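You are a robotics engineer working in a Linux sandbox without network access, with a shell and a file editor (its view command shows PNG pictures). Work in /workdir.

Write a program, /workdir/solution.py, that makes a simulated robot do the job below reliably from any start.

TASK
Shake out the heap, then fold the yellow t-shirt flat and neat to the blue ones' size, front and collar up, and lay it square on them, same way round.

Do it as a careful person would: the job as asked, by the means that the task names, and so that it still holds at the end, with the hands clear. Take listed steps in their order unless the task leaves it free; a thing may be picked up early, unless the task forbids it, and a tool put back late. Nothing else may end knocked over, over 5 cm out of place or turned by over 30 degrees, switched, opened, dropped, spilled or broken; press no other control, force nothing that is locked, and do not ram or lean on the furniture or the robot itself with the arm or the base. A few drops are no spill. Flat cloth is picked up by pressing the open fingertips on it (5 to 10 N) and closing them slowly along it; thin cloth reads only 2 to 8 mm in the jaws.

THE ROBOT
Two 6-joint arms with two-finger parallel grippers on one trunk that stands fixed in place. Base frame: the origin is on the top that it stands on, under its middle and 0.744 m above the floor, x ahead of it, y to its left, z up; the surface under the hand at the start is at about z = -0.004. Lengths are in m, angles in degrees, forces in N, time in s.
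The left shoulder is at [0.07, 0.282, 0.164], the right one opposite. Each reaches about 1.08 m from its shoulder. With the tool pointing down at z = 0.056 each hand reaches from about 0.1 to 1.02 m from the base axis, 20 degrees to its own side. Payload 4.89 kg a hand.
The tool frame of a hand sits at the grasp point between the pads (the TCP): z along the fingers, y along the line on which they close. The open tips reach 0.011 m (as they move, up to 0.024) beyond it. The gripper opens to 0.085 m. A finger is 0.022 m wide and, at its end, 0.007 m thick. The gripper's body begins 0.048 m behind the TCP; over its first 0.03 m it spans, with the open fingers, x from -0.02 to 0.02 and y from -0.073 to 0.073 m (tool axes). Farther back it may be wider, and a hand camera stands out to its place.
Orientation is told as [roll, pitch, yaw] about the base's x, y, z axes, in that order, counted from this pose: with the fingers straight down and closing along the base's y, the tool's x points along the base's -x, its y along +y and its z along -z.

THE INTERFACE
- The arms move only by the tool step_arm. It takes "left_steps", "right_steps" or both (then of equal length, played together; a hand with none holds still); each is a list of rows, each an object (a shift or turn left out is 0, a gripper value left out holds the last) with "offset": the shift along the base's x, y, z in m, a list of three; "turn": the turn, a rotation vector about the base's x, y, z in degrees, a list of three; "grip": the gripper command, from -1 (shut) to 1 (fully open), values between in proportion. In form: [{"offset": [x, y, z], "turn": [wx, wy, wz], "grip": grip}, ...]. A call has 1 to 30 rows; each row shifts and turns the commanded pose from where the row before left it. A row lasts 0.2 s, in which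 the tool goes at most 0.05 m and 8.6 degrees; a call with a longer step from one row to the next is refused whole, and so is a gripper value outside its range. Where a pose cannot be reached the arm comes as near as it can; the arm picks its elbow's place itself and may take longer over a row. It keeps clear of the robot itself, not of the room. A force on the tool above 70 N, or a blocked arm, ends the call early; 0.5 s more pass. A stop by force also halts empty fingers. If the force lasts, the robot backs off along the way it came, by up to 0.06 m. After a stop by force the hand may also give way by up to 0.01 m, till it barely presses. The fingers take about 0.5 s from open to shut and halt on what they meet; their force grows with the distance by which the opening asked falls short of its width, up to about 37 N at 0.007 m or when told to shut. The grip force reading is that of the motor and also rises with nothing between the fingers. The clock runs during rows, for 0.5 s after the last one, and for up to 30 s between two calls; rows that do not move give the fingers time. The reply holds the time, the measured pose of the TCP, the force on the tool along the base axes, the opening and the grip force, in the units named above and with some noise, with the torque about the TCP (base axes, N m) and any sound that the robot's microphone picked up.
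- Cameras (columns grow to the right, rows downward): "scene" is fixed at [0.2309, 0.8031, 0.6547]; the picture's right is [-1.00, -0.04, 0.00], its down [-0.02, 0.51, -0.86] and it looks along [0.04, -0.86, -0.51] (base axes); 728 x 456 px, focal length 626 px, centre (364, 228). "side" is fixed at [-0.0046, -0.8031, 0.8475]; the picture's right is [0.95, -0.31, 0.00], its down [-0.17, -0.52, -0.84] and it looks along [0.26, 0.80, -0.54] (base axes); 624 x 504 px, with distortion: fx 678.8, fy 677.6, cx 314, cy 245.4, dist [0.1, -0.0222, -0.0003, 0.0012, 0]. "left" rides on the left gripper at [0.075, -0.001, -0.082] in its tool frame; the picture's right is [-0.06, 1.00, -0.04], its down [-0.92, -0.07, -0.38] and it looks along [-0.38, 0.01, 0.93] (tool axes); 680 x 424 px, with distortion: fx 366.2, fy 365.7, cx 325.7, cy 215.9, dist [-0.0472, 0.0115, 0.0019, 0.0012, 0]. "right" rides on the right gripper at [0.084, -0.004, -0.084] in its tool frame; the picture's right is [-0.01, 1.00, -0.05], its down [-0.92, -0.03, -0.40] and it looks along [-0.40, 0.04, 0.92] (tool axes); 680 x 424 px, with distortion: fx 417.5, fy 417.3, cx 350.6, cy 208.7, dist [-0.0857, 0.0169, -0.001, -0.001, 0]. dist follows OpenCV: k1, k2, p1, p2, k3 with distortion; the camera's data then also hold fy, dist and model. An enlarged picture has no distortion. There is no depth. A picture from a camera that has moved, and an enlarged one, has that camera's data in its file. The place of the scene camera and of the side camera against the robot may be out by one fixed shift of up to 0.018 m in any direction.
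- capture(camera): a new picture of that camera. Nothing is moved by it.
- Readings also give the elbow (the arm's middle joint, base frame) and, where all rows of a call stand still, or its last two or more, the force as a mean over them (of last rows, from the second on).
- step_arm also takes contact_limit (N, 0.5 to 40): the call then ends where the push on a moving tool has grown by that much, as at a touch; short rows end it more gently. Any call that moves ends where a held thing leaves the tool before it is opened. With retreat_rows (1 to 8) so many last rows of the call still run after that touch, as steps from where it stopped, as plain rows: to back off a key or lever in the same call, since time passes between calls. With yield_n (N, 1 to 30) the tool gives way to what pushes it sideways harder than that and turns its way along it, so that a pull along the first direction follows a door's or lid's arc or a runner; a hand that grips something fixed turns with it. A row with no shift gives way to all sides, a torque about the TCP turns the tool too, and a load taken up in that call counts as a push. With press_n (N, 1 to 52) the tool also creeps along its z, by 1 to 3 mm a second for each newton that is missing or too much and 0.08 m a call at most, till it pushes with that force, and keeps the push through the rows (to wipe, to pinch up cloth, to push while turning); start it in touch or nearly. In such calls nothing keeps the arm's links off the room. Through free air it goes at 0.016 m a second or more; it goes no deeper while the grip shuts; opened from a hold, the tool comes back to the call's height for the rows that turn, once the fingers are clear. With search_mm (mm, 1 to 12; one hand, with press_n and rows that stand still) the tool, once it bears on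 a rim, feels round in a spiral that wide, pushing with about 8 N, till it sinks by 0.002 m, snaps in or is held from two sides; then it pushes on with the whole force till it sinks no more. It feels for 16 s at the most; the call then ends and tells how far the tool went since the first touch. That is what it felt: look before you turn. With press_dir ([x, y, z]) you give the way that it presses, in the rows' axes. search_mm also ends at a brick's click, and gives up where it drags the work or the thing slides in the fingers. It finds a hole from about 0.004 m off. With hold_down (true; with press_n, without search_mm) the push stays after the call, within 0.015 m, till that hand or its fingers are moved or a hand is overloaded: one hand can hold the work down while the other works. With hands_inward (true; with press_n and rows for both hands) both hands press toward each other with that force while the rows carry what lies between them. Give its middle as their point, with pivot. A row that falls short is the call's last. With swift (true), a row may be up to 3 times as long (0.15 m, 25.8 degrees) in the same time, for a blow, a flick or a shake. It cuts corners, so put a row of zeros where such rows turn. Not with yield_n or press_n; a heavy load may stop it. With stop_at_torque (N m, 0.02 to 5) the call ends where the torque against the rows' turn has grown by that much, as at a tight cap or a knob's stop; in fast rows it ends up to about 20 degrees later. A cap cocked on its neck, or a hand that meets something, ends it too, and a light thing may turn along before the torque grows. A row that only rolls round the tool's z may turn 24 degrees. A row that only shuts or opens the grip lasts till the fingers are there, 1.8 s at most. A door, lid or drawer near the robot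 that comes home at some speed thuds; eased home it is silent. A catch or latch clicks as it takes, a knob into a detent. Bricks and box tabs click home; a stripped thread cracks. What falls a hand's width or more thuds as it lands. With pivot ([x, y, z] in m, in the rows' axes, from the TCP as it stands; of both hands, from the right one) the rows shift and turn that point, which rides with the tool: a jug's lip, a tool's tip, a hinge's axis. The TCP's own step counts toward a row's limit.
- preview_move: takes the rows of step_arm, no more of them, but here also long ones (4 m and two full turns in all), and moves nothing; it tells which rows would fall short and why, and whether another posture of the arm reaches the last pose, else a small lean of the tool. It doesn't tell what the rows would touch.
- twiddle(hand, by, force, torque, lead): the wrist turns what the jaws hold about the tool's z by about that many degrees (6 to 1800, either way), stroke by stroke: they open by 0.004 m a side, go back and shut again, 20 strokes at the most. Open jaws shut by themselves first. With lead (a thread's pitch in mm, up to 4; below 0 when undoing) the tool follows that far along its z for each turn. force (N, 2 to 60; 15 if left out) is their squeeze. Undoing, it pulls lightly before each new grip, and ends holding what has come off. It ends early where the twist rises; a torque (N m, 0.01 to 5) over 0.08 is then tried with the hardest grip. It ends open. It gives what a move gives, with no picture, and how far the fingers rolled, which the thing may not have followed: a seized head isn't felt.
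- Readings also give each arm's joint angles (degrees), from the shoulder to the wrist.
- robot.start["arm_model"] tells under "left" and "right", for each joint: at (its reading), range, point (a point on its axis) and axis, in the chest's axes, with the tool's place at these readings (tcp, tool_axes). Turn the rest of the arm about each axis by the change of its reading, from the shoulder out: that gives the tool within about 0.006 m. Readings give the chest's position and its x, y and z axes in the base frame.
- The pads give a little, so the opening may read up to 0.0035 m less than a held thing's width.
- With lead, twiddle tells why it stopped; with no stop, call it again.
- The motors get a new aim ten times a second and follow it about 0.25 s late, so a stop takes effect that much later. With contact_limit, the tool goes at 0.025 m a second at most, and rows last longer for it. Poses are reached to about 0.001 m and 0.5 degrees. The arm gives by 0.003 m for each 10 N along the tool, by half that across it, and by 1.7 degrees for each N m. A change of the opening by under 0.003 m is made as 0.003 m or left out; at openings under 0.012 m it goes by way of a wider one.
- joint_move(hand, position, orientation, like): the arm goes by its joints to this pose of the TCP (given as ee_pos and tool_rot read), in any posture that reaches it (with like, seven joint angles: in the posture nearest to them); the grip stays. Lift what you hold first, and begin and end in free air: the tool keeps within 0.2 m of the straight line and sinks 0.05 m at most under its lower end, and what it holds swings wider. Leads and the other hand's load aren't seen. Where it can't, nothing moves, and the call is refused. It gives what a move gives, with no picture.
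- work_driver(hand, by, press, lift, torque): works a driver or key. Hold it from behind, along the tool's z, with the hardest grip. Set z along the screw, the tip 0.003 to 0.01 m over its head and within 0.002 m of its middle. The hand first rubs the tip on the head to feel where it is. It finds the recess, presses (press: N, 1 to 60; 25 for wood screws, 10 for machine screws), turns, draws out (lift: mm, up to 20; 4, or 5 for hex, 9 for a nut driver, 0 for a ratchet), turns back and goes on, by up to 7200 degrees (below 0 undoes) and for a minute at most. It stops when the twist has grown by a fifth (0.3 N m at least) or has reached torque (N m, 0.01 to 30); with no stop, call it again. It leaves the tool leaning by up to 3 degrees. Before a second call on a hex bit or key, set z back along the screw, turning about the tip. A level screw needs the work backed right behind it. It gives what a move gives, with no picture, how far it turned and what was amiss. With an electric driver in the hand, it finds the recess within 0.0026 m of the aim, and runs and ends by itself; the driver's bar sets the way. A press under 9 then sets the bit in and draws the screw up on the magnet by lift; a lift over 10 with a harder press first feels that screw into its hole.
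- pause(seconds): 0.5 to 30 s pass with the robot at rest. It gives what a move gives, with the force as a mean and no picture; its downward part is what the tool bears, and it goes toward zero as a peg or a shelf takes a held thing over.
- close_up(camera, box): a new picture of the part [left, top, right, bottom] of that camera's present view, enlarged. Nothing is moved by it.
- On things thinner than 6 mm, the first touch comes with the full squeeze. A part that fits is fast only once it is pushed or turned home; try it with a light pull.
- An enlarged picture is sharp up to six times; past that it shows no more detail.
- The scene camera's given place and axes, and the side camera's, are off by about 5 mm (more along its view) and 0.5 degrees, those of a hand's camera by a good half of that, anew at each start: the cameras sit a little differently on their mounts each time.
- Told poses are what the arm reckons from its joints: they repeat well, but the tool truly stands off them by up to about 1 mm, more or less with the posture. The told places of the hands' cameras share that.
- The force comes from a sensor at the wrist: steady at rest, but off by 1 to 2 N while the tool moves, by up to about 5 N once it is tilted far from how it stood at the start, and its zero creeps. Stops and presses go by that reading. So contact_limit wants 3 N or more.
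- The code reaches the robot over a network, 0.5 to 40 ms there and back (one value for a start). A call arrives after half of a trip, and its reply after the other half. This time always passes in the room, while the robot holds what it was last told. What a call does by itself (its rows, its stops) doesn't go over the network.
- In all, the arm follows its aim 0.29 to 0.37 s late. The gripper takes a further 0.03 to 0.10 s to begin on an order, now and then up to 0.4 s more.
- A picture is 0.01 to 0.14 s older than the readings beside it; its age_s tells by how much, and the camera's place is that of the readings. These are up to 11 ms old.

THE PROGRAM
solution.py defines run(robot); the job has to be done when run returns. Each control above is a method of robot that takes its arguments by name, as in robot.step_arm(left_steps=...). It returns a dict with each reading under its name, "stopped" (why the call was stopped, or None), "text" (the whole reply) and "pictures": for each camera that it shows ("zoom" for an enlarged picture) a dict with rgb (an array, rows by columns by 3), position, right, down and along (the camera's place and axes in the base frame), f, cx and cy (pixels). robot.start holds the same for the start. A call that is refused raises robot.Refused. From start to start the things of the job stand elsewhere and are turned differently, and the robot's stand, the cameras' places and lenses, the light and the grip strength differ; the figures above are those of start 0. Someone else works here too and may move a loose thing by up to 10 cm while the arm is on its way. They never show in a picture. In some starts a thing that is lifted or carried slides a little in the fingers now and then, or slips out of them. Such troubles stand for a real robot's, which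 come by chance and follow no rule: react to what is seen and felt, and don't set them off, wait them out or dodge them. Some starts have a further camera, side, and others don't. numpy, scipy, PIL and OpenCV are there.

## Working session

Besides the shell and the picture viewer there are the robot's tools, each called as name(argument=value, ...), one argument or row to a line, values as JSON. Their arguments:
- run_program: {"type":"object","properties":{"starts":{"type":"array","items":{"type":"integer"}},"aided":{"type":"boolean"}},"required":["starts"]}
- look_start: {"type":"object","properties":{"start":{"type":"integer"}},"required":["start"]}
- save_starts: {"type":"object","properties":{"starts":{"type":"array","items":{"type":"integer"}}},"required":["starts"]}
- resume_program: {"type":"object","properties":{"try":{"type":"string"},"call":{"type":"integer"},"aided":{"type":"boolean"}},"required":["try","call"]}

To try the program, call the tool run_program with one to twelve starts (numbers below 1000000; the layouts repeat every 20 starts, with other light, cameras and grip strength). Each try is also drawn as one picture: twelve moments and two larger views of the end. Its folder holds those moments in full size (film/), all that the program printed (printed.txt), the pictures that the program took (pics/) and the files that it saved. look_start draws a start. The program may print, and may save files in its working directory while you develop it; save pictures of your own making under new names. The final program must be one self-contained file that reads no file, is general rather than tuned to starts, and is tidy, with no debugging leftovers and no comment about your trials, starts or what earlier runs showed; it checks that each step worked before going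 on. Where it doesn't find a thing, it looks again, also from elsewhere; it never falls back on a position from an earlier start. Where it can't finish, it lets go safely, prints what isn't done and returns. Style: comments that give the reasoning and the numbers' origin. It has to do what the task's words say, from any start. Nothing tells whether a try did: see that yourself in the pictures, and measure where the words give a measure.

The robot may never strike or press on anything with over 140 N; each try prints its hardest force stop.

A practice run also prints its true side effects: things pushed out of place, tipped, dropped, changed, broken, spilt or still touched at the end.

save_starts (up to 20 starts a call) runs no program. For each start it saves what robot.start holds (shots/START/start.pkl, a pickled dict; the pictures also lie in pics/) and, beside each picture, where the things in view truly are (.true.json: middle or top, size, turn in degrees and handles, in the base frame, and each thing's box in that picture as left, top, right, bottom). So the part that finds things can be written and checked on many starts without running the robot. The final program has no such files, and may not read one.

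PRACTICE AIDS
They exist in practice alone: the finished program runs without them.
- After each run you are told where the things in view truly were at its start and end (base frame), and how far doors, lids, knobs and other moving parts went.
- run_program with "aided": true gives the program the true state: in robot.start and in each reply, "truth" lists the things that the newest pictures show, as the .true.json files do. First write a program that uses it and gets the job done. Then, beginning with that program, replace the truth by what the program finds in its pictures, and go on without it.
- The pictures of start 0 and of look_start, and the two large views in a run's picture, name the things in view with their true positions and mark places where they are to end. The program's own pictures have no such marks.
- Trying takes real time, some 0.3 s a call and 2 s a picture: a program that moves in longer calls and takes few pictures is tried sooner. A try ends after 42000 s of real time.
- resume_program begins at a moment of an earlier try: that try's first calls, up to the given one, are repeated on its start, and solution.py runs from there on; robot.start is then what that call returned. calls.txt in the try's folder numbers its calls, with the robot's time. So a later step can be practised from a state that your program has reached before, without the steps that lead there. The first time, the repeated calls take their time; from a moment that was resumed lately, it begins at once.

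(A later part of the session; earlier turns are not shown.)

```bash
cd /workdir && python3 dev/t70.py runs/042_*; python3 dev/t79.py runs/042_*; python3 dev/ends.py runs/042_*
```

```text
240     1   -76    -2     8    -8   -14    22    85   127   -13     4    10     2    -0     4    -0    -0   -10   -14    68   -71    74   -59
241    -1   108    11     6     4   -13    14    36   102     5    19    23    -1     8    12    -3     3   -12     4   -66    85   -68    77
242    -1   -36    -3    -4     4   -12    19    31    55    -1     5    -2     3     4     7     9    21    14     3    68   -68    69   -67
243     1   108     1    -0   -11    -1    16    30    99   -12     6    20    -2     2     5    -1    11     3     4    73   -73    70   -72
244     1   -46     1    -1   126    -9    23    64   131  -135    -6    65   100    85    40   108    20     8     7   -72    75   -68    75
245     1   -68   -12     1   -26    -4    -9    29    59   -18    -6    -2     0    -6    -7    10    22     7    -1    63   -64    64   -64
246    -1   -18    -1     6     3    -8    10    31    60    -3     3     3     1     2     7     1     9    -7     2    64   -72    66   -71
248    -1   -54     8    -1     9   -10     8    35    68   -13    14    11    -1     4     3    -5     6   -10   -10    73   -75    73   -74
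252     1   -84     1     6    -4     8    -2    17    62    -8    -1     4    -2    -0     0    -5     0   -13    -1    70   -67    71   -67
254    -1  -148    -3   -13     6     4    10    36    73    -7    -3    -1     1     2     3     9    20    13    -4    66   -74    63   -72
258     1   -72    -4     2    -2    -5    -7    21    46   -22    -4    -6    -3     1     1    11    17     7    -5    68   -70    68   -62
259    -1   -75    -2     1   -14     1     1    22    89   -17    -0     7    -1    -5    -6     5    20     8     4    69   -69    71   -56
    first  turn    dW neck0 dneck  hem0  dhem  gap0  gap1 Wfold  Wmid  Wcol mfold  mmid  mcol    lo    hi neckx  hemx    l0    r0    l1    r1
avg     0   -38    -0     1     7    -5     9    36    81   -20     2    11     8     8     6    12    12     1    -1    45   -45    46   -43
std     1    72     6     6    37     7    10    18    27    35     8    18    28    23    12    30     8    10     6    51    56    51    54
240     8     4     8     5     8     4     8     5     9     2     3     2    25    -4    -7    19    -3
241     9     3    10     3     6     1    12     6     9     2     2     3    36    16     1    22     3
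242     7     7     3     5     7     5     3     6     9     2     3     2    19   -11    -6    12    10
243     9     2    12     4     9     3    12     5    10     2     3     2    37     1    -1    17     7
244    56     4    22    76    19    73    17    96    10     2     3     3    36    -1   -31    20   -26
245     8     2     6     2    11     3     4     4     9     2     2     3    22    -8    -4    13     5
246     8     2     5     6     9     2     9     4     8     3     3     2    30     9     6    16     4
248    12     2     9     6    12     2     9     6    10     2     2     2    33    -1    -2    17     5
252     9     3     5     3     8     3     5     3     9     2     2     2    38    11     8    20     4
254     7     3     2     3     6     2     4     4    10     2     3     2    20   -17     3    14     7
258    10     3     3     4    11     4     3     4    11     2     3     1    30   -13    -6    14     1
259    10     2     5     5    10     3     4     6     8     2     3     3    30    -4    -7    19    10
       up    dn     l     r   Pup   Pdn    Pl    Pr   Bup   Bdn    Bl    Br  hem0  hem1 neckz    L0    L1
avg    13     3     8    10    10     9     7    12     9     2     3     2    30    -2    -4    17     2
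std    13     1     5    20     3    19     4    25     1     0     0     0     6    10    10     3     9
042_start240/seen_125_ mid [-0.003  0.003] turn 0.0 dsize [-0.003  0.008] corner 0.007 fill 0.92 print [-0.143 -0.012] thick 0.029 neck [0.095 0.   ] hem [0.098 0.083] cen [-0.013  0.002]
042_start241/seen_104_ mid [-0.007  0.01 ] turn 1.5 dsize [0.01  0.021] corner 0.023 fill 0.92 print [-0.155 -0.016] thick 0.033 neck [0.093 0.01 ] hem [0.112 0.105] cen [-0.013  0.005]
042_start242/seen_114_ mid [0.012 0.004] turn 2.5 dsize [0.012 0.001] corner 0.021 fill 0.95 print [-0.158 -0.015] thick 0.034 neck [ 0.119 -0.   ] hem [0.114 0.101] cen [0.002 0.005]
042_start243/seen_236_ mid [0.002 0.004] turn -0.5 dsize [0.007 0.014] corner 0.012 fill 0.92 print [-0.144 -0.017] thick 0.035 neck [ 0.107 -0.011] hem [0.114 0.103] cen [-0.005  0.002]
042_start244/seen_117_ mid [0.065 0.068] turn 44.0 dsize [-0.026  0.085] corner 0.194 fill 0.65 print [-0.124  0.025] thick 0.043 neck [0.114 0.125] hem [0.11  0.116] cen [0.022 0.086]
042_start245/seen_124_ mid [ 0.012 -0.004] turn -1.5 dsize [ 0.006 -0.002] corner 0.017 fill 0.92 print [-0.15  -0.019] thick 0.033 neck [ 0.112 -0.026] hem [0.094 0.114] cen [ 0.003 -0.   ]
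042_start246/seen_125_ mid [0.003 0.002] turn 2.5 dsize [0.004 0.004] corner 0.009 fill 0.93 print [-0.164 -0.019] thick 0.04 neck [0.097 0.01 ] hem [0.113 0.1  ] cen [-0.01   0.003]
042_start248/seen_193_ mid [-0.002  0.004] turn -0.5 dsize [0.005 0.016] corner 0.013 fill 0.91 print [-0.154  0.005] thick 0.034 neck [0.095 0.008] hem [0.104 0.084] cen [-0.017  0.004]
042_start252/seen_108_ mid [-0.004 -0.001] turn 0.5 dsize [0.004 0.   ] corner 0.006 fill 0.96 print [-0.158 -0.007] thick 0.034 neck [0.092 0.002] hem [0.108 0.1  ] cen [-0.015  0.004]
042_start254/seen_103_ mid [0.012 0.002] turn 1.0 dsize [ 0.007 -0.001] corner 0.017 fill 0.97 print [-0.152 -0.027] thick 0.036 neck [ 0.118 -0.007] hem [0.108 0.094] cen [-0.001  0.006]
042_start258/seen_178_ mid [ 0.011 -0.001] turn 1.5 dsize [ 0.001 -0.005] corner 0.013 fill 0.95 print [-0.143 -0.016] thick 0.032 neck [0.112 0.   ] hem [0.102 0.097] cen [-0.001  0.001]
042_start259/seen_127_ mid [ 0.01  -0.006] turn -1.0 dsize [0.01  0.004] corner 0.016 fill 0.94 print [-0.156 -0.012] thick 0.038 neck [ 0.112 -0.012] hem [0.117 0.101] cen [-0.001 -0.002]
```

View /workdir/my/m.png

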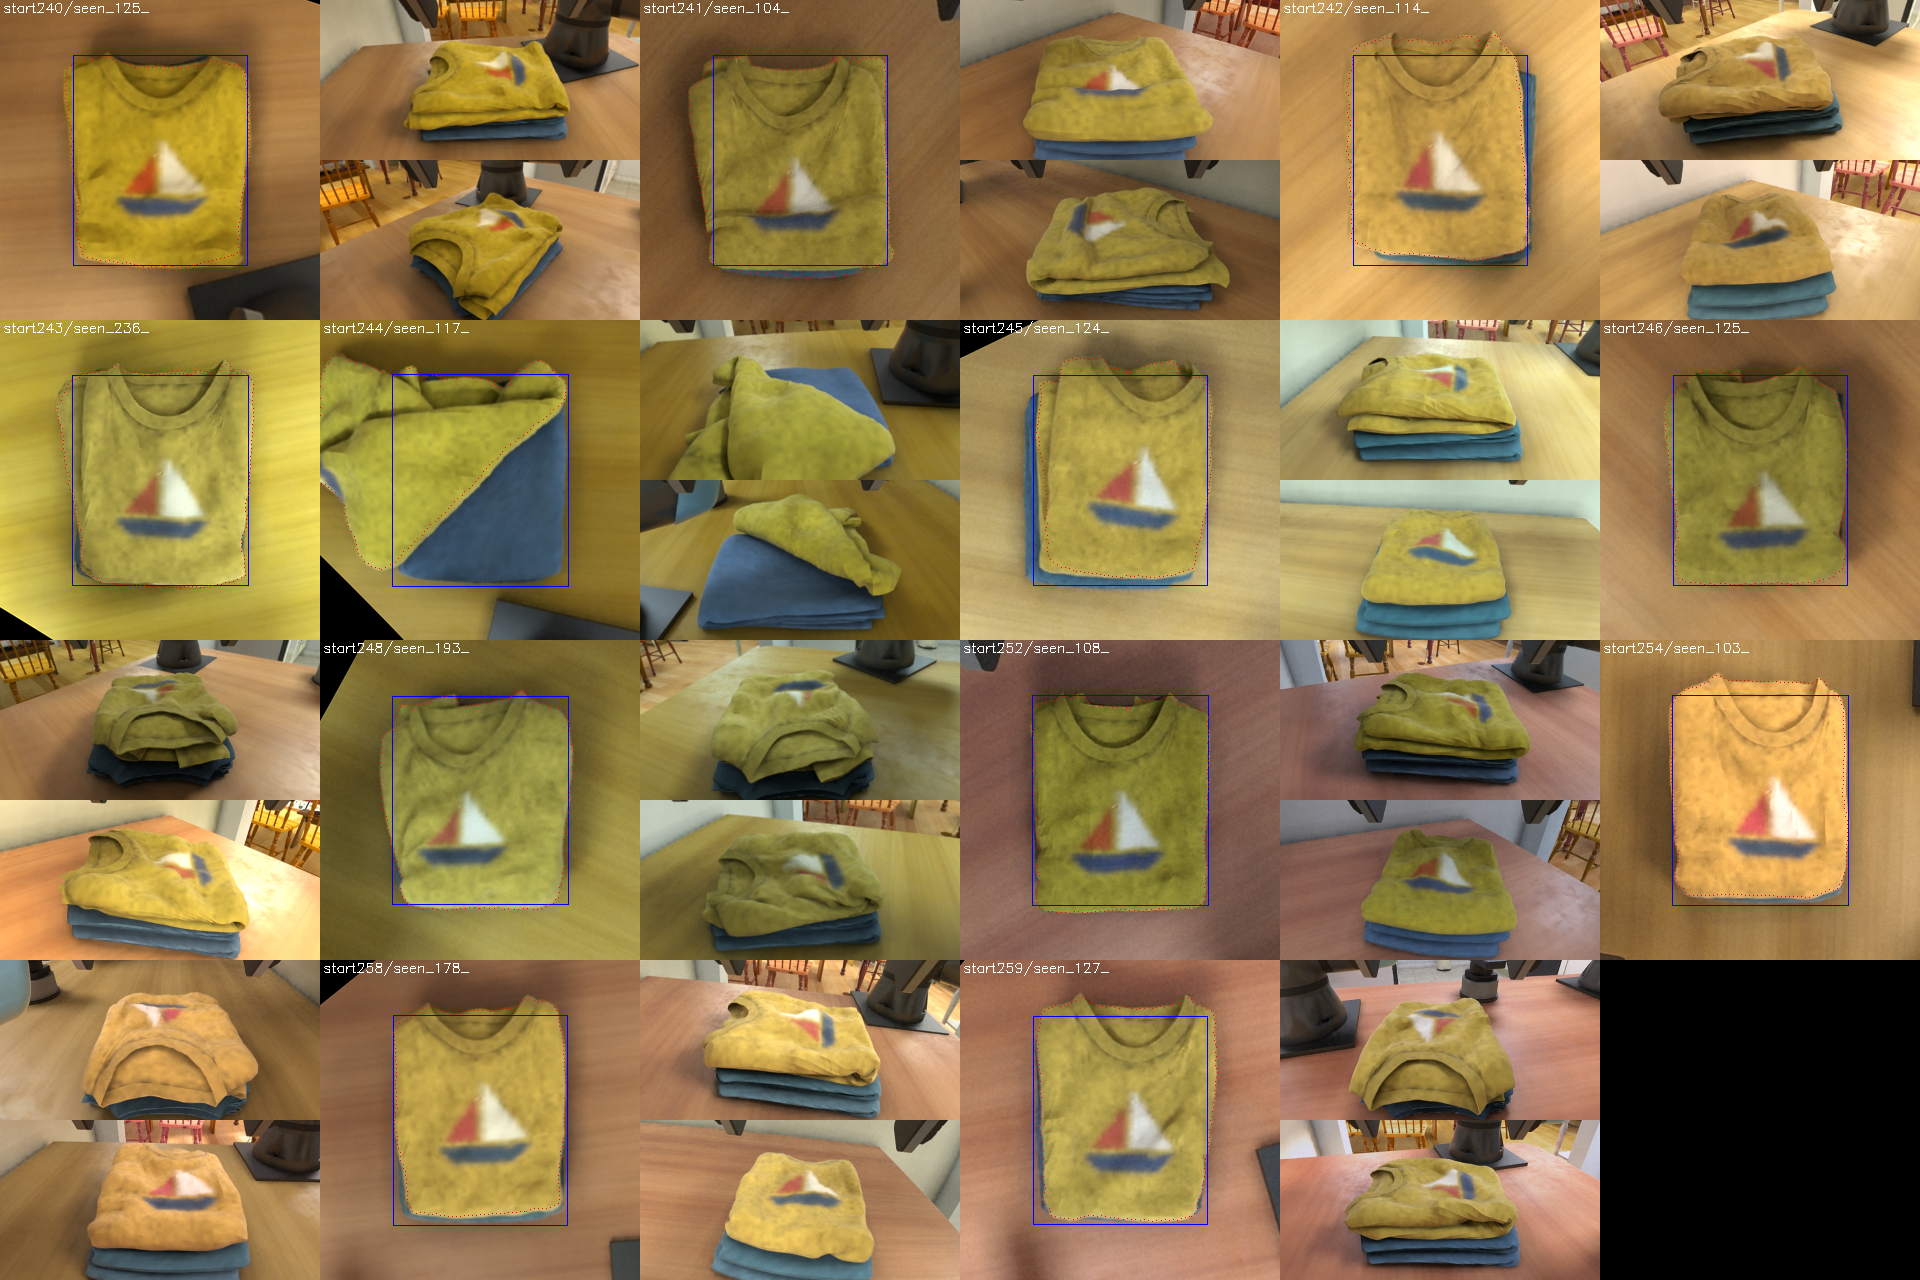

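```bash
cd /workdir && wc -l src/*.py && cat src/00_head.py src/50_motion.py src/60_hands.py
```

```text
   26 src/00_head.py
   49 src/10_geom.py
   79 src/20_arm.py
  142 src/30_camera.py
   24 src/40_table.py
   45 src/42_pile.py
   79 src/44_shirt.py
   46 src/45_room.py
  105 src/46_shape.py
   81 src/47_checks.py
  134 src/50_motion.py
  150 src/55_plan.py
   74 src/57_look.py
  108 src/60_hands.py
  109 src/65_tracks.py
  107 src/67_places.py
  130 src/70_eyes.py
  274 src/80_job.py
 1762 total
"""Shake out the yellow t-shirt, fold it to the size of the blue ones and lay it on them."""
import collections
import contextlib
import functools
import itertools
import math

import cv2
import numpy as np
from scipy import ndimage, optimize
from scipy.spatial.transform import Rotation

HANDS = ("left", "right")
OTHER = {"left": "right", "right": "left"}
UP = np.array([0.0, 0.0, 1.0])
RANDOM = np.random.default_rng(0)


class Failed(Exception):
    """A step did not work; the caller looks again and decides how to go on."""


class Missed(Exception):
    """A pinch caught nothing, and has left the shirt as it was."""


# ---------------------------------------------------------------------------- moving
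# Both hands' poses go together as a "stance", an array of 2 by 6, left first.
PLAIN_ROW = (0.048, 8.3)  # m and degrees a row, just inside step_arm's limits
TRAVEL_ROW = (0.1, 20.0)  # in swift calls
CARRY_ROW = (0.085, 16.0)
LAY_ROW = (0.06, 12.0)
FOLD_ROW = (0.042, 12.0)
# Easy poses all round each arm's base, for a hand to wait in or to pass through.
RESTS = {hand: np.array([pose(BASE[hand][:2] + radius * direction(a), z, a) for radius in (0.3, 0.4, 0.5)
                         for a in range(-90, 91, 20) for z in (0.25, 0.4, 0.55)]) for hand in HANDS}


def grip_for(opening):
    return float(np.clip(2 * opening / FULL_OPEN - 1, -1, 1))


def blend(stances, row=PLAIN_ROW):
    """The stances after each row on the straight ways from one given stance to the next."""
    out = []
    for a, b in zip(stances[:-1], stances[1:]):
        change = np.asarray(b) - a
        rows = max(np.linalg.norm(change[..., :3], axis=-1).max() / row[0],
                   np.linalg.norm(change[..., 3:], axis=-1).max() * 1.15 / row[1])
        count = max(1, math.ceil(rows - 1e-6))
        out += [a + change * k / count for k in range(1, count + 1)]
    return np.array(out)


def by_hand(stances):
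    return {hand: np.asarray(stances)[..., i, :] for i, hand in enumerate(HANDS)}


class Arms:
    """Drives both arms and keeps track of the stance that they were told to take."""

    def __init__(self, robot):
        self.robot, self.reading = robot, robot.start
        self.stance = self.measured()

    def measured(self):
        stance = []
        for hand in HANDS:
            turned = Rotation.from_euler("xyz", self.reading[hand + "_tool_rot"], degrees=True)
            wrist = turned.apply(UP)
            lean = unit(wrist[:2]) * math.degrees(math.acos(min(1.0, wrist[2])))
            upright = Rotation.from_rotvec([lean[1], -lean[0], 0], degrees=True) * turned
            joints = self.reading[hand + "_joint angles"]
            yaw = SIDE[hand] * (joints[-1] - joints[0])  # roughly; this tells which full turn is meant
            yaw += wrap(upright.as_rotvec(degrees=True)[2] - yaw)
            stance.append([*self.reading[hand + "_ee_pos"], yaw, *lean])
        return np.array(stance)

    def upward_forces(self):
        return np.array([self.reading[hand + "_ft_force"][2] for hand in HANDS], float)

    def opening(self, hand):
        return self.reading[hand + "_opening"]

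    def rows(self, stances):
        rows = {}
        for hand, path in by_hand([self.stance, *stances]).items():
            axes = tool_axes(path)
            turns = Rotation.from_matrix(axes[1:] @ axes[:-1].transpose(0, 2, 1)).as_rotvec(degrees=True)
            rows[hand + "_steps"] = [{"offset": offset.tolist(), "turn": turn.tolist()}
                                     for offset, turn in zip(np.diff(path[:, :3], axis=0), turns)]
        return rows

    def play(self, stances, openings=None, hands=HANDS, retries=2, **options):
        """One row for each stance. Raises Failed if the arms are stopped or keep falling short."""
        for first in range(0, len(stances), 30):
            part = np.array(stances[first:first + 30])
            rows = self.rows(part)
            for hand, opening in (openings or {}).items():
                for row, width in zip(rows[hand + "_steps"], np.atleast_1d(opening)[first:]):
                    row["grip"] = grip_for(width)
            try:
                self.reading = self.robot.step_arm(**{h + "_steps": rows[h + "_steps"] for h in hands}, **options)
            except self.robot.Refused as refusal:
                raise Failed(f"a move was refused: {refusal}") from refusal
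            stopped, short = self.reading["stopped"], "out of reach" in self.reading["text"]
            self.stance = self.measured() if stopped or short else part[-1]
            if short and retries and not stopped:
                # In a long row one hand may run up on the place that the other is just leaving.
                reached = first + np.abs((part - self.stance) * [1, 1, 1, 0.005, 0.005, 0.005]).sum((1, 2)).argmin()
                rest = blend([self.stance, *stances[min(reached + 1, len(stances) - 1):]], (0.02, 5.0))
                self.play(rest, {h: np.ravel(o)[-1] for h, o in (openings or {}).items()}, hands, retries - 1, **options)
            elif short or (stopped and "contact_limit" not in options):
                raise Failed(stopped or "a pose was out of reach")
            if stopped or short:
                return


def find_route(room, start, goal, floor):
    """Stances that lead from start to goal clear of everything. A hand that changes its place
    crosses over with its TCP at the height floor or above, if it has room to rise."""
    travels = np.abs(goal - start)[:, [0, 1, 3]].max(1) > 0.005
    needed = min(0.004, room.clearance(by_hand([start, goal])).min() - 0.002)

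    def free(a, b):
        return room.is_free([a, b], needed)

    def raised(stance):
        high = np.array(stance)
        high[travels, 2] = np.maximum(high[travels, 2], floor)
        return high

    # Two trees of ways grow at random from both ends until a straight move joins them.
    trees = [[[raised(end) if free(end, raised(end)) else end]] for end in (start, goal)]
    way = [trees[0][0][0], trees[1][0][0]]
    way = way if free(*way) else None
    for attempt in range(3000):
        if way:
            break
        tree, other_tree = trees[attempt % 2], trees[1 - attempt % 2]
        branch = tree[RANDOM.integers(len(tree)) * (RANDOM.random() < 0.7)]
        boldness = min(1, attempt / 60)
        aim = np.where(RANDOM.random((2, 1)) < boldness / 2, [RANDOM.choice(RESTS[h]) for h in HANDS], other_tree[0][0])
        shift = (aim - branch[-1]) * RANDOM.choice([0, 0, 0.3, 0.6, 1], (2, 1))
        shift += RANDOM.normal(size=(2, 6)) * [0.1, 0.1, 0.1, 20, 6, 6] * boldness * RANDOM.random((2, 1))
        stance = branch[-1] + shift
        stance[:, 2] = np.maximum(stance[:, 2], floor)
        if free(branch[-1], stance):
            tree.append(branch + [stance])
            nearest = sorted(other_tree, key=lambda other: len(blend([stance, other[-1]])))[:2]
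            way = next((tree[-1] + other[::-1] for other in [other_tree[0], *nearest] if free(stance, other[-1])), None)
            way = way and way[::-1 if attempt % 2 else 1]
    if not way:
        raise Failed("the arms have no free way to their next place")
    route, i = [start, way[0]], 0
    while i < len(way) - 1:
        i = next(j for j in range(len(way) - 1, i, -1) if j == i + 1 or free(way[i], way[j]))
        route.append(way[i])
    return [start] + [b for a, b in zip(route, route[1:] + [goal]) if np.abs(b - a).max() > 1e-6]


# ---------------------------------------------------------------------------- handling cloth
GIVE = 0.0003  # how far the arm gives along the tool for each newton


def backed_off(stance, hands, back, up=0.0):
    """The stance with these hands drawn back along their fingers, and raised."""
    stance = np.array(stance)
    for i in map(HANDS.index, hands):
        stance[i, :3] += up * UP - back * tool_axes(stance[i])[:, 2]
    return stance


class Hands(Arms):
    """The moves that all steps are made of."""

    room = None

    def travel(self, goal, floor=0.16, openings=None):
        route = find_route(self.room, self.stance, goal, self.room.table_z + floor)
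        # Swift rows cut corners, so each corner is given twice, which makes a row of rest.
        self.play(blend([route[0], *np.repeat(route[1:-1], 2, 0), route[-1]], TRAVEL_ROW), openings, swift=True)

    def follow(self, stances, row=PLAIN_ROW, openings=None):
        swift = {"swift": True} if row[0] > PLAIN_ROW[0] or row[1] > PLAIN_ROW[1] else {}
        self.play(blend([self.stance, *stances], row), openings, **swift)

    def holds_cloth(self, hand, thickness=0.0005):
        return thickness < self.opening(hand) < 0.018

    def pinch(self, plan, floor=0.11, thickness=0.0005):
        """The inner finger holds the cloth still while the outer one sweeps its rim up. For that
        the hand moves inward by half of what the fingers close. Tells whether each hand has caught
        that thickness of cloth; if not, they have let go again."""
        above, at, shut = plan.stances[:3].copy()
        wide = {hand: 2 * np.linalg.norm(by_hand(shut - at)[hand][:2]) + 0.004 for hand in plan.hands}
        self.travel(above, floor, wide)
        unloaded = self.upward_forces()
        # The tips should press with 5 to 8 N; much harder, they stick and jack the hand up as they close.
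        for heights in ((0.022, 0.007, 0.0), [0.0], [0.0]):
            self.follow([backed_off(at, plan.hands, 0.0, up) for up in heights])
            forces = self.upward_forces() - unloaded
            lacking = np.minimum(np.clip(forces, 5, 8) - forces, 5) * np.isin(HANDS, plan.hands)
            at[:, 2], shut[:, 2] = at[:, 2] - GIVE * lacking, shut[:, 2] - GIVE * lacking
            if -2 < lacking.min() and lacking.max() < 3:
                break
        # The last squeeze drives cloth under the fingertips, so the hand eases off the table for it.
        shares, rises = np.array([0.25, 0.5, 0.75, 1.0, 1.0]), (0, 0, 0, 0.002, 0.004)
        self.play([backed_off(at + (shut - at) * share, plan.hands, 0.0, up) for share, up in zip(shares, rises)],
                  {hand: wide[hand] * (1 - shares) for hand in plan.hands})
        if all(self.holds_cloth(hand, thickness) for hand in plan.hands):
            return True
        self.play([backed_off(shut + (at - shut) * share, plan.hands, 0.0, 0.004) for share in shares[:-1]],
                  {hand: wide[hand] * shares for hand in plan.hands})
        self.follow([above])
        return False

    def finish(self, plan, first, row, opening=RELEASE):
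        """Follows the plan from this stance on, lets go, strokes the cloth flat and draws back."""
        self.follow(plan.stances[first:-2], row)
        self.follow(plan.stances[-3:], (0.025, 8.0), {hand: [max(RELEASE, opening / 2), opening] for hand in plan.hands})

    def pat(self, spots, across, height):
        """Presses the cloth down to this height, with a fingertip on either side of each spot, if a
        hand can get there. The next look tells how it lies."""
        track = [pose(spot, self.room.table_z + height + up, heading(across) - 90) for spot in spots for up in (0.04, 0, 0, 0.04)]
        plan = plan_tracks(self.room, [track], self.stance, opening=2 * RELEASE)
        try:
            if plan:
                self.travel(plan.stances[0], 0.09, {plan.hands[0]: 2 * RELEASE})
                self.follow(plan.stances[1:], (0.03, 8.0))
        except Failed:
            self.let_go()

    def shake(self):
        """Jerks the hands down and up, so that what clings together falls apart."""
        top = self.stance
        low = backed_off(top, filter(self.holds_cloth, HANDS), 0.0, -0.07)
        if self.room.is_free([top, low]):
            self.play([low, top] * 3, swift=True)

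    def pull_taut(self):
        """Moves the hands apart until the cloth pulls, and gives the width at which it hangs straight."""
        def tips():
            return self.stance[:, :3] + SHUT_REACH * tool_axes(self.stance)[..., 2]

        apart = np.outer([1, -1], pose(unit(tips()[0] - tips()[1]), 0))
        way = self.stance + np.arange(1, 9)[:, None, None] * 0.005 * apart
        way = way[np.minimum.accumulate(self.room.clearance(by_hand(way))) > 0]
        self.play(way, contact_limit=3.0)
        return np.linalg.norm(tips()[0] - tips()[1]) - 0.015 * bool(self.reading["stopped"])

    def let_go(self):
        """Sets down whatever is held, right where the hands are, and draws them back from it."""
        holders = np.array([self.holds_cloth(hand) for hand in HANDS])
        for height in (0.08, 0.16, 0.3) if holders.any() else ():
            low = self.stance.copy()
            low[holders & (low[:, 2] > height), 2] = height
            if self.room.is_free([self.stance, low]):
                self.follow([low])
                break
        shut = [hand for hand in HANDS if self.opening(hand) < 0.018]
        if shut:
            self.play([self.stance], {hand: 2 * RELEASE for hand in shut})
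        down = [hand for hand, now in by_hand(self.stance).items() if now[2] < 0.1]
        if down:
            self.follow([backed_off(self.stance, down, 0.04, 0.03)])
```

```bash
cd /workdir && cat src/65_tracks.py src/70_eyes.py
```

```text
# ---------------------------------------------------------------------------- the fingertips' tracks
# A Hold is a place on the cloth's rim, the direction out of the cloth there, how much cloth goes
# into the jaws, and how high over the table it lies.
Hold = collections.namedtuple("Hold", "rim out bite height", defaults=[0.0])
BITE = 0.028  # leaves over a centimetre between the pads even if the rim is misjudged by as much
FOLD_BITE = 0.036
BULGE = 0.0075  # how far the round of a side fold stands out beyond its line
TAPER = 0.008  # each side goes in this much farther at the hem, which flares out when the shirt is lifted
OVERLAP = 0.03  # the hem is laid so far beyond the collar; lifting the shirt rolls it back under it


def held_point(hold):
    return hold.rim - (hold.bite - 0.002) * hold.out


def pinch_poses(hold, table_z):
    """Open with the outer finger 2 cm off the cloth, then shut. 2 mm under the top make 5 to 10 N."""
    yaw, opening, top = heading(hold.out) - 90, hold.bite + 0.02, table_z + hold.height
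    return [pose(held_point(hold) + (opening / 2 - 0.002) * hold.out, top - 0.002, yaw),
            pose(held_point(hold), top - 0.001, yaw)]


def fold_track(hold, point, inward, table_z, thickness, beneath=0.0):
    """Carries the rim in a low arc over a fold of this thickness that is to run through point, and onto
    what lies beneath. The fingers lean over so that the cloth in them falls the right way."""
    radius = (point - held_point(hold)) @ inward
    foot = held_point(hold) + radius * inward
    track = pinch_poses(hold, table_z)
    landing = 1 - 0.6 * thickness / radius  # the round of the fold takes up some cloth
    for ahead, up, lean in ((-0.6, 0.55, 0), (0.1, 0.75, 15), (0.7 * landing, 0.4, 35), (landing, 0, 45)):
        track.append(pose(foot + ahead * radius * inward, table_z + thickness + up * radius, track[0][3], lean * inward))
    track[-1][2] += beneath
    return np.array(track + [track[-1] + pose(0.7 * hold.bite * inward, 0.003)])


def carrying_tracks(holds, table_z, ahead=None, stops=(), width=None):
    """Pinches at the holds, lifts them and carries them like a bar. On the way to the first stop it
    turns until the first hold is on the left of ahead; one hand alone turns its jaws that way.
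    A stop gives the bar's middle, its height over the table, and how far the hands lean ahead."""
    points = np.array([held_point(hold) for hold in holds])
    start, offsets = points.mean(0), points - points.mean(0)
    way = [(start - 0.04 * np.mean([hold.out for hold in holds], 0), 0.15, 0.0, np.zeros(2))]
    if stops:
        if len(holds) == 2:
            turn = wrap(heading(perp(ahead)) - heading(offsets[0]))
        else:
            turn = wrap(heading(ahead) - heading(holds[0].out), 180)
        way += [(start + share * (stops[0][0] - start), min(stops[0][1], ceiling), share * turn, np.zeros(2))
                for share, ceiling in ((0.33, 0.3), (0.67, 0.45))]  # near its base, an arm can't raise its hand far
        way += [(middle, height, turn, lean * ahead) for middle, height, lean in stops]
    return np.array([pinch_poses(hold, table_z)
                     + [pose(placed(offset, middle, direction(turn)), table_z + height, heading(hold.out) - 90 + turn, lean)
                        for middle, height, turn, lean in way]
                     for hold, offset in zip(holds, offsets if width is None else unit(offsets) * width / 2)])


def laying_tracks(holds, hanging, end, ahead, table_z, width=None):
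    """Lets the shirt hang free, then lays it down along a slope of 45 degrees that ends at end.
    The slope is 3 cm longer than the shirt, which draws out the end that touches first."""
    top, start = hanging + 0.05, end - (hanging + 0.03) * ahead
    stops = [(start, top, 0), ((start + end) / 2, top / 2, 15), (end, 0.012, 30), (end + 0.7 * BITE * ahead, 0.01, 30)]
    return carrying_tracks(holds, table_z, ahead, stops, width)


def side_fold_tracks(shirt, side, width, table_z, beneath, mask=None):
    """Folds one side in by its hem and by the outermost point of its sleeve. Without a mask, the
    shirt is taken to lie just as its outline does; that serves to foresee the move."""
    out = side * perp(shirt.down)
    hem, sleeve = on_shirt(shirt, np.array([HEM - [0.02, 0], CUFF]) * [1, side])
    if mask is not None:
        rim = outline(mask)
        hem, sleeve = rim_near(mask, hem, out), rim_near(mask, rim[rim @ out > (rim @ out).max() - 0.012].mean(0), out)
    line = shirt.neck + (width / 2 - BULGE) * out
    return [fold_track(Hold(hem, out, BITE), line - TAPER * out, -out, table_z, 0.014),
            fold_track(Hold(sleeve, out, BITE), line, -out, table_z, 0.014, beneath)]


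def end_holds(parcel, inset, bite, mask):
    """Holds inside both corners of the end away from the collar, equally far from the middle."""
    ends = placed([[-parcel.length / 2, side * (parcel.width / 2 - inset)] for side in (1, -1)], parcel.middle, parcel.up)
    rims = ends if mask is None else [rim_near(mask, end, -parcel.up) for end in ends]
    return [Hold(rim, -parcel.up, np.clip(bite + (end - rim) @ parcel.up, 0.02, 0.06)) for rim, end in zip(rims, ends)]


def half_fold_tracks(strip, table_z, mask=None):
    """Folds the hem up to the collar, along the line through the middles of the strip's two halves."""
    if mask is not None:
        upper = (MAP_XY[mask] - strip.middle) @ strip.up > 0
        top, bottom = MAP_XY[mask][upper].mean(0, float), MAP_XY[mask][~upper].mean(0, float)
        up = unit(top - bottom)
        strip = strip._replace(middle=top + (strip.middle - top) @ up * up, up=up)
    line = strip.middle + (OVERLAP / 2 + 0.006) * strip.up  # the round takes up 12 mm of cloth
    return [fold_track(hold, line, strip.up, table_z, 0.022) for hold in end_holds(strip, 0.018 + TAPER, BITE, mask)]


def stacking_tracks(parcel, pile, table_z, mask=None):
    """Lifts the folded shirt by its fold and lays it down the other way up. The collar and the hem
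    hang a little down the pile's side and are drawn up over its edge as the hands swing away from
    there, which keeps the shirt taut."""
    holds, ahead = end_holds(parcel, 0.021, FOLD_BITE, mask), -pile.up
    length = parcel.length - OVERLAP / 2  # once the hem is level with the collar
    hanging, edge = length - FOLD_BITE, pile.middle - length / 2 * ahead
    stops = [(edge - 0.03 * ahead, PILE_HEIGHT + hanging + 0.04, 0)]
    for angle, short, lean in ((-3, 0.015, 0), (30, 0.015, 15), (60, 0.007, 10), (85, -0.002, 0)):
        up, forward = (hanging - short) * direction(angle)
        stops.append((edge + forward * ahead, PILE_HEIGHT + up, lean))
    stops.append((stops[-1][0] + 0.7 * FOLD_BITE * ahead, PILE_HEIGHT + 0.012, 0))
    return carrying_tracks(holds, table_z, ahead, stops)


# ---------------------------------------------------------------------------- looking round

def hull_of(points, extra):
    """The convex polygon round these points, wider by extra all round."""
    points = cv2.convexHull(np.float32(points)) + extra * direction(np.arange(0, 360, 45))
    return cv2.convexHull(np.float32(points).reshape(-1, 2))[:, 0].astype(float)


class Observer(Hands):
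    """Finds the table, the pile and the shirt with the hands' cameras."""

    def __init__(self, robot):
        super().__init__(robot)
        self.first_stance = self.stance
        self.cameras = {h: HandCamera(robot.start["pictures"][h], now) for h, now in by_hand(self.stance).items()}
        self.camera_errors = {hand: np.zeros(3) for hand in HANDS}  # from the told place to the true one, in tool axes
        self.pile, self.pile_moved = None, False
        self.shirt_area = None  # points that span the place where the shirt should lie now

    def view_from(self, hand, stance, height=0.0):
        self.travel(stance, 0.12, {hand: FULL_OPEN})
        picture, poses = self.robot.capture(camera=hand)["pictures"][hand], by_hand(self.measured())
        place = picture["position"] + tool_axes(poses[hand]) @ self.camera_errors[hand]
        return View(dict(picture, position=place), hand, poses, self.room.table_z + height)

    def look(self, points, height=0.004, extra=0.035):
        """A View of the place that these points span, or None if no camera can be brought over it."""
        hand, stance = plan_look(self.room, self.cameras, self.stance, hull_of(points, extra))
        return hand and self.view_from(hand, stance, height)

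    def calibrate(self, hand, xy):
        """A camera's error shifts all that it sees one way, and the other way once it is turned half round."""
        stances = plan_half_turn(self.room, self.cameras[hand], hand, self.stance, xy)
        if stances is not None:
            one, other = (self.view_from(hand, stance) for stance in stances)
            self.camera_errors[hand] += shift_between(one, other) / 2 @ tool_axes(one.poses[hand])[:2]

    def search(self, what, find, expected, height):
        """Looks where a thing is expected, then over the whole table, until a view shows all of it."""
        areas = [[(x, y - 0.15), (x, y + 0.15), (x + 0.3, y)] for y in (0.0, -0.35, 0.35) for x in (0.03, 0.3)]
        for area in areas if expected is None else [expected] + areas:
            found = []
            while len(found) < 3:
                view = self.look(area, height, 0.035 + 0.015 * len(found))
                mask = view and find(view)
                if mask is None:
                    break
                area = outline(mask)
                if (sample(np.float32(grow(view.seen, -7) | grow(FEET, 20)), area) < 0.5).sum() < 8:
                    return view, mask
                found.append((view, mask))
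            if found:
                return max(found, key=lambda sight: sight[1].sum())
        raise Failed(f"{what} is nowhere to be seen")

    def shirt_in(self, view):
        table = self.room.table(0.25) & view.seen
        table &= ~grow(grow(FEET, 6) & (blur(view.colours()[..., 2], 1.0) < 0.3), 3)  # bare metal isn't warm
        blue = find_blue(view, table)
        # The print on the yellow shirt has some blue too, but no patch of it is 5 cm across.
        pile = blue & (grow(grow(blue, -12), 24) | polygon_mask(corners_of(self.pile, 0.03)))
        self.pile_moved |= area_of(pile & (self.room.space > 0.04)) > 0.001
        return find_shirt(view, table & ~grow(pile, 3), self.room.grain)

    def pile_in(self, view):
        mask = filled(largest_part(find_blue(view, self.room.table(0.3) & view.seen & ~FEET)))
        return mask if area_of(mask) > 0.01 else None  # far more than the blue in the print

    def find_the_shirt(self, height=0.004):
        """A View and the shirt's mask in it, true for a rim at this height over what the shirt lies on."""
        if self.shirt_area is not None and np.linalg.norm(self.shirt_area.mean(0) - self.pile.middle) < 0.05:
            height += PILE_HEIGHT
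        view, mask = self.search("the yellow shirt", self.shirt_in, self.shirt_area, height)
        self.shirt_area = outline(mask)
        if self.pile_moved:
            with contextlib.suppress(Failed):
                self.find_the_pile()
            # As long as the shirt may hide a part of the pile, its new place isn't known for sure.
            self.pile_moved = (mask & polygon_mask(corners_of(self.pile, 0.01))).any()
        return view, mask

    def find_the_pile(self):
        expected = None if self.pile is None else corners_of(self.pile)
        self.pile = fit_pile(*self.search("the blue pile", self.pile_in, expected, PILE_HEIGHT))
        self.room.space = depth_inside(self.room.table() & ~FEET & ~polygon_mask(corners_of(self.pile)))

    def find_the_table(self):
        """The wall shows in the hands' first pictures. A look into the far left corner confirms it,
        and shows where the table ends on the left."""
        views = [View(self.cameras[hand].picture, hand, by_hand(self.first_stance), 0.0) for hand in HANDS]
        normal, distance, length = find_table_edge(views, np.arange(-50, 50, 0.5))
        if length < 0.1:  # too little of it is in sight, so only the place of the hands is known to be free
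            normal, distance = direction(0.0), self.first_stance[:, 0].max() + 0.1
        self.room = Room(normal, distance)
        corner = self.look(placed([[distance, 0.2], [distance, 0.6], [0.3, 0.6]], 0, normal), 0.0)
        views += [corner] if corner else []
        normal, distance, length = find_table_edge(views, np.arange(-50, 50, 0.5))
        if length >= 0.1:
            self.room = Room(normal, distance)
        _, distance, length = find_table_edge(views, [heading(self.room.grain)])
        if length >= 0.05:
            self.room.left_edge = max(self.room.left_edge, distance)

    def touch_the_table(self, shirt_mask):
        """Feels the table's height, at a bare spot near the shirt."""
        bare = MAP_XY[::10, ::10][np.minimum(self.room.space, -depth_inside(shirt_mask))[::10, ::10] > 0.09]
        for spot in bare[np.argsort(np.linalg.norm(bare - WORK_MIDDLE, axis=1))]:
            hand = "left" if spot[1] > 0 else "right"
            # The stand's height varies by 1 cm, so the tips go from 1.6 cm over its level to as far under it.
            way = [pose(spot, tip_reach(0.04) + z, heading(spot - BASE[hand][:2])) for z in (0.04, 0.016, -0.016)]
            stances = with_idle_hand(self.room, hand, way, self.stance)
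            if stances is not None and self.room.is_free(stances[:2], MARGIN):
                self.travel(stances[0], 0.16, {hand: 0.04})
                self.follow(stances[1:2])
                self.play(blend(stances[1:], (0.004, 1.0)), hands=[hand], contact_limit=4.0)
                if self.reading["stopped"]:
                    self.room.table_z = by_hand(self.stance)[hand][2] - tip_reach(0.04)
                    self.follow(stances[:1])
                    return
                self.follow(stances[:1])
        raise Failed("the table's top can't be felt")

    def survey(self):
        self.find_the_table()
        self.find_the_pile()
        self.touch_the_table(self.find_the_shirt()[1])
        for hand in HANDS:
            self.calibrate(hand, self.shirt_area.mean(0))
```

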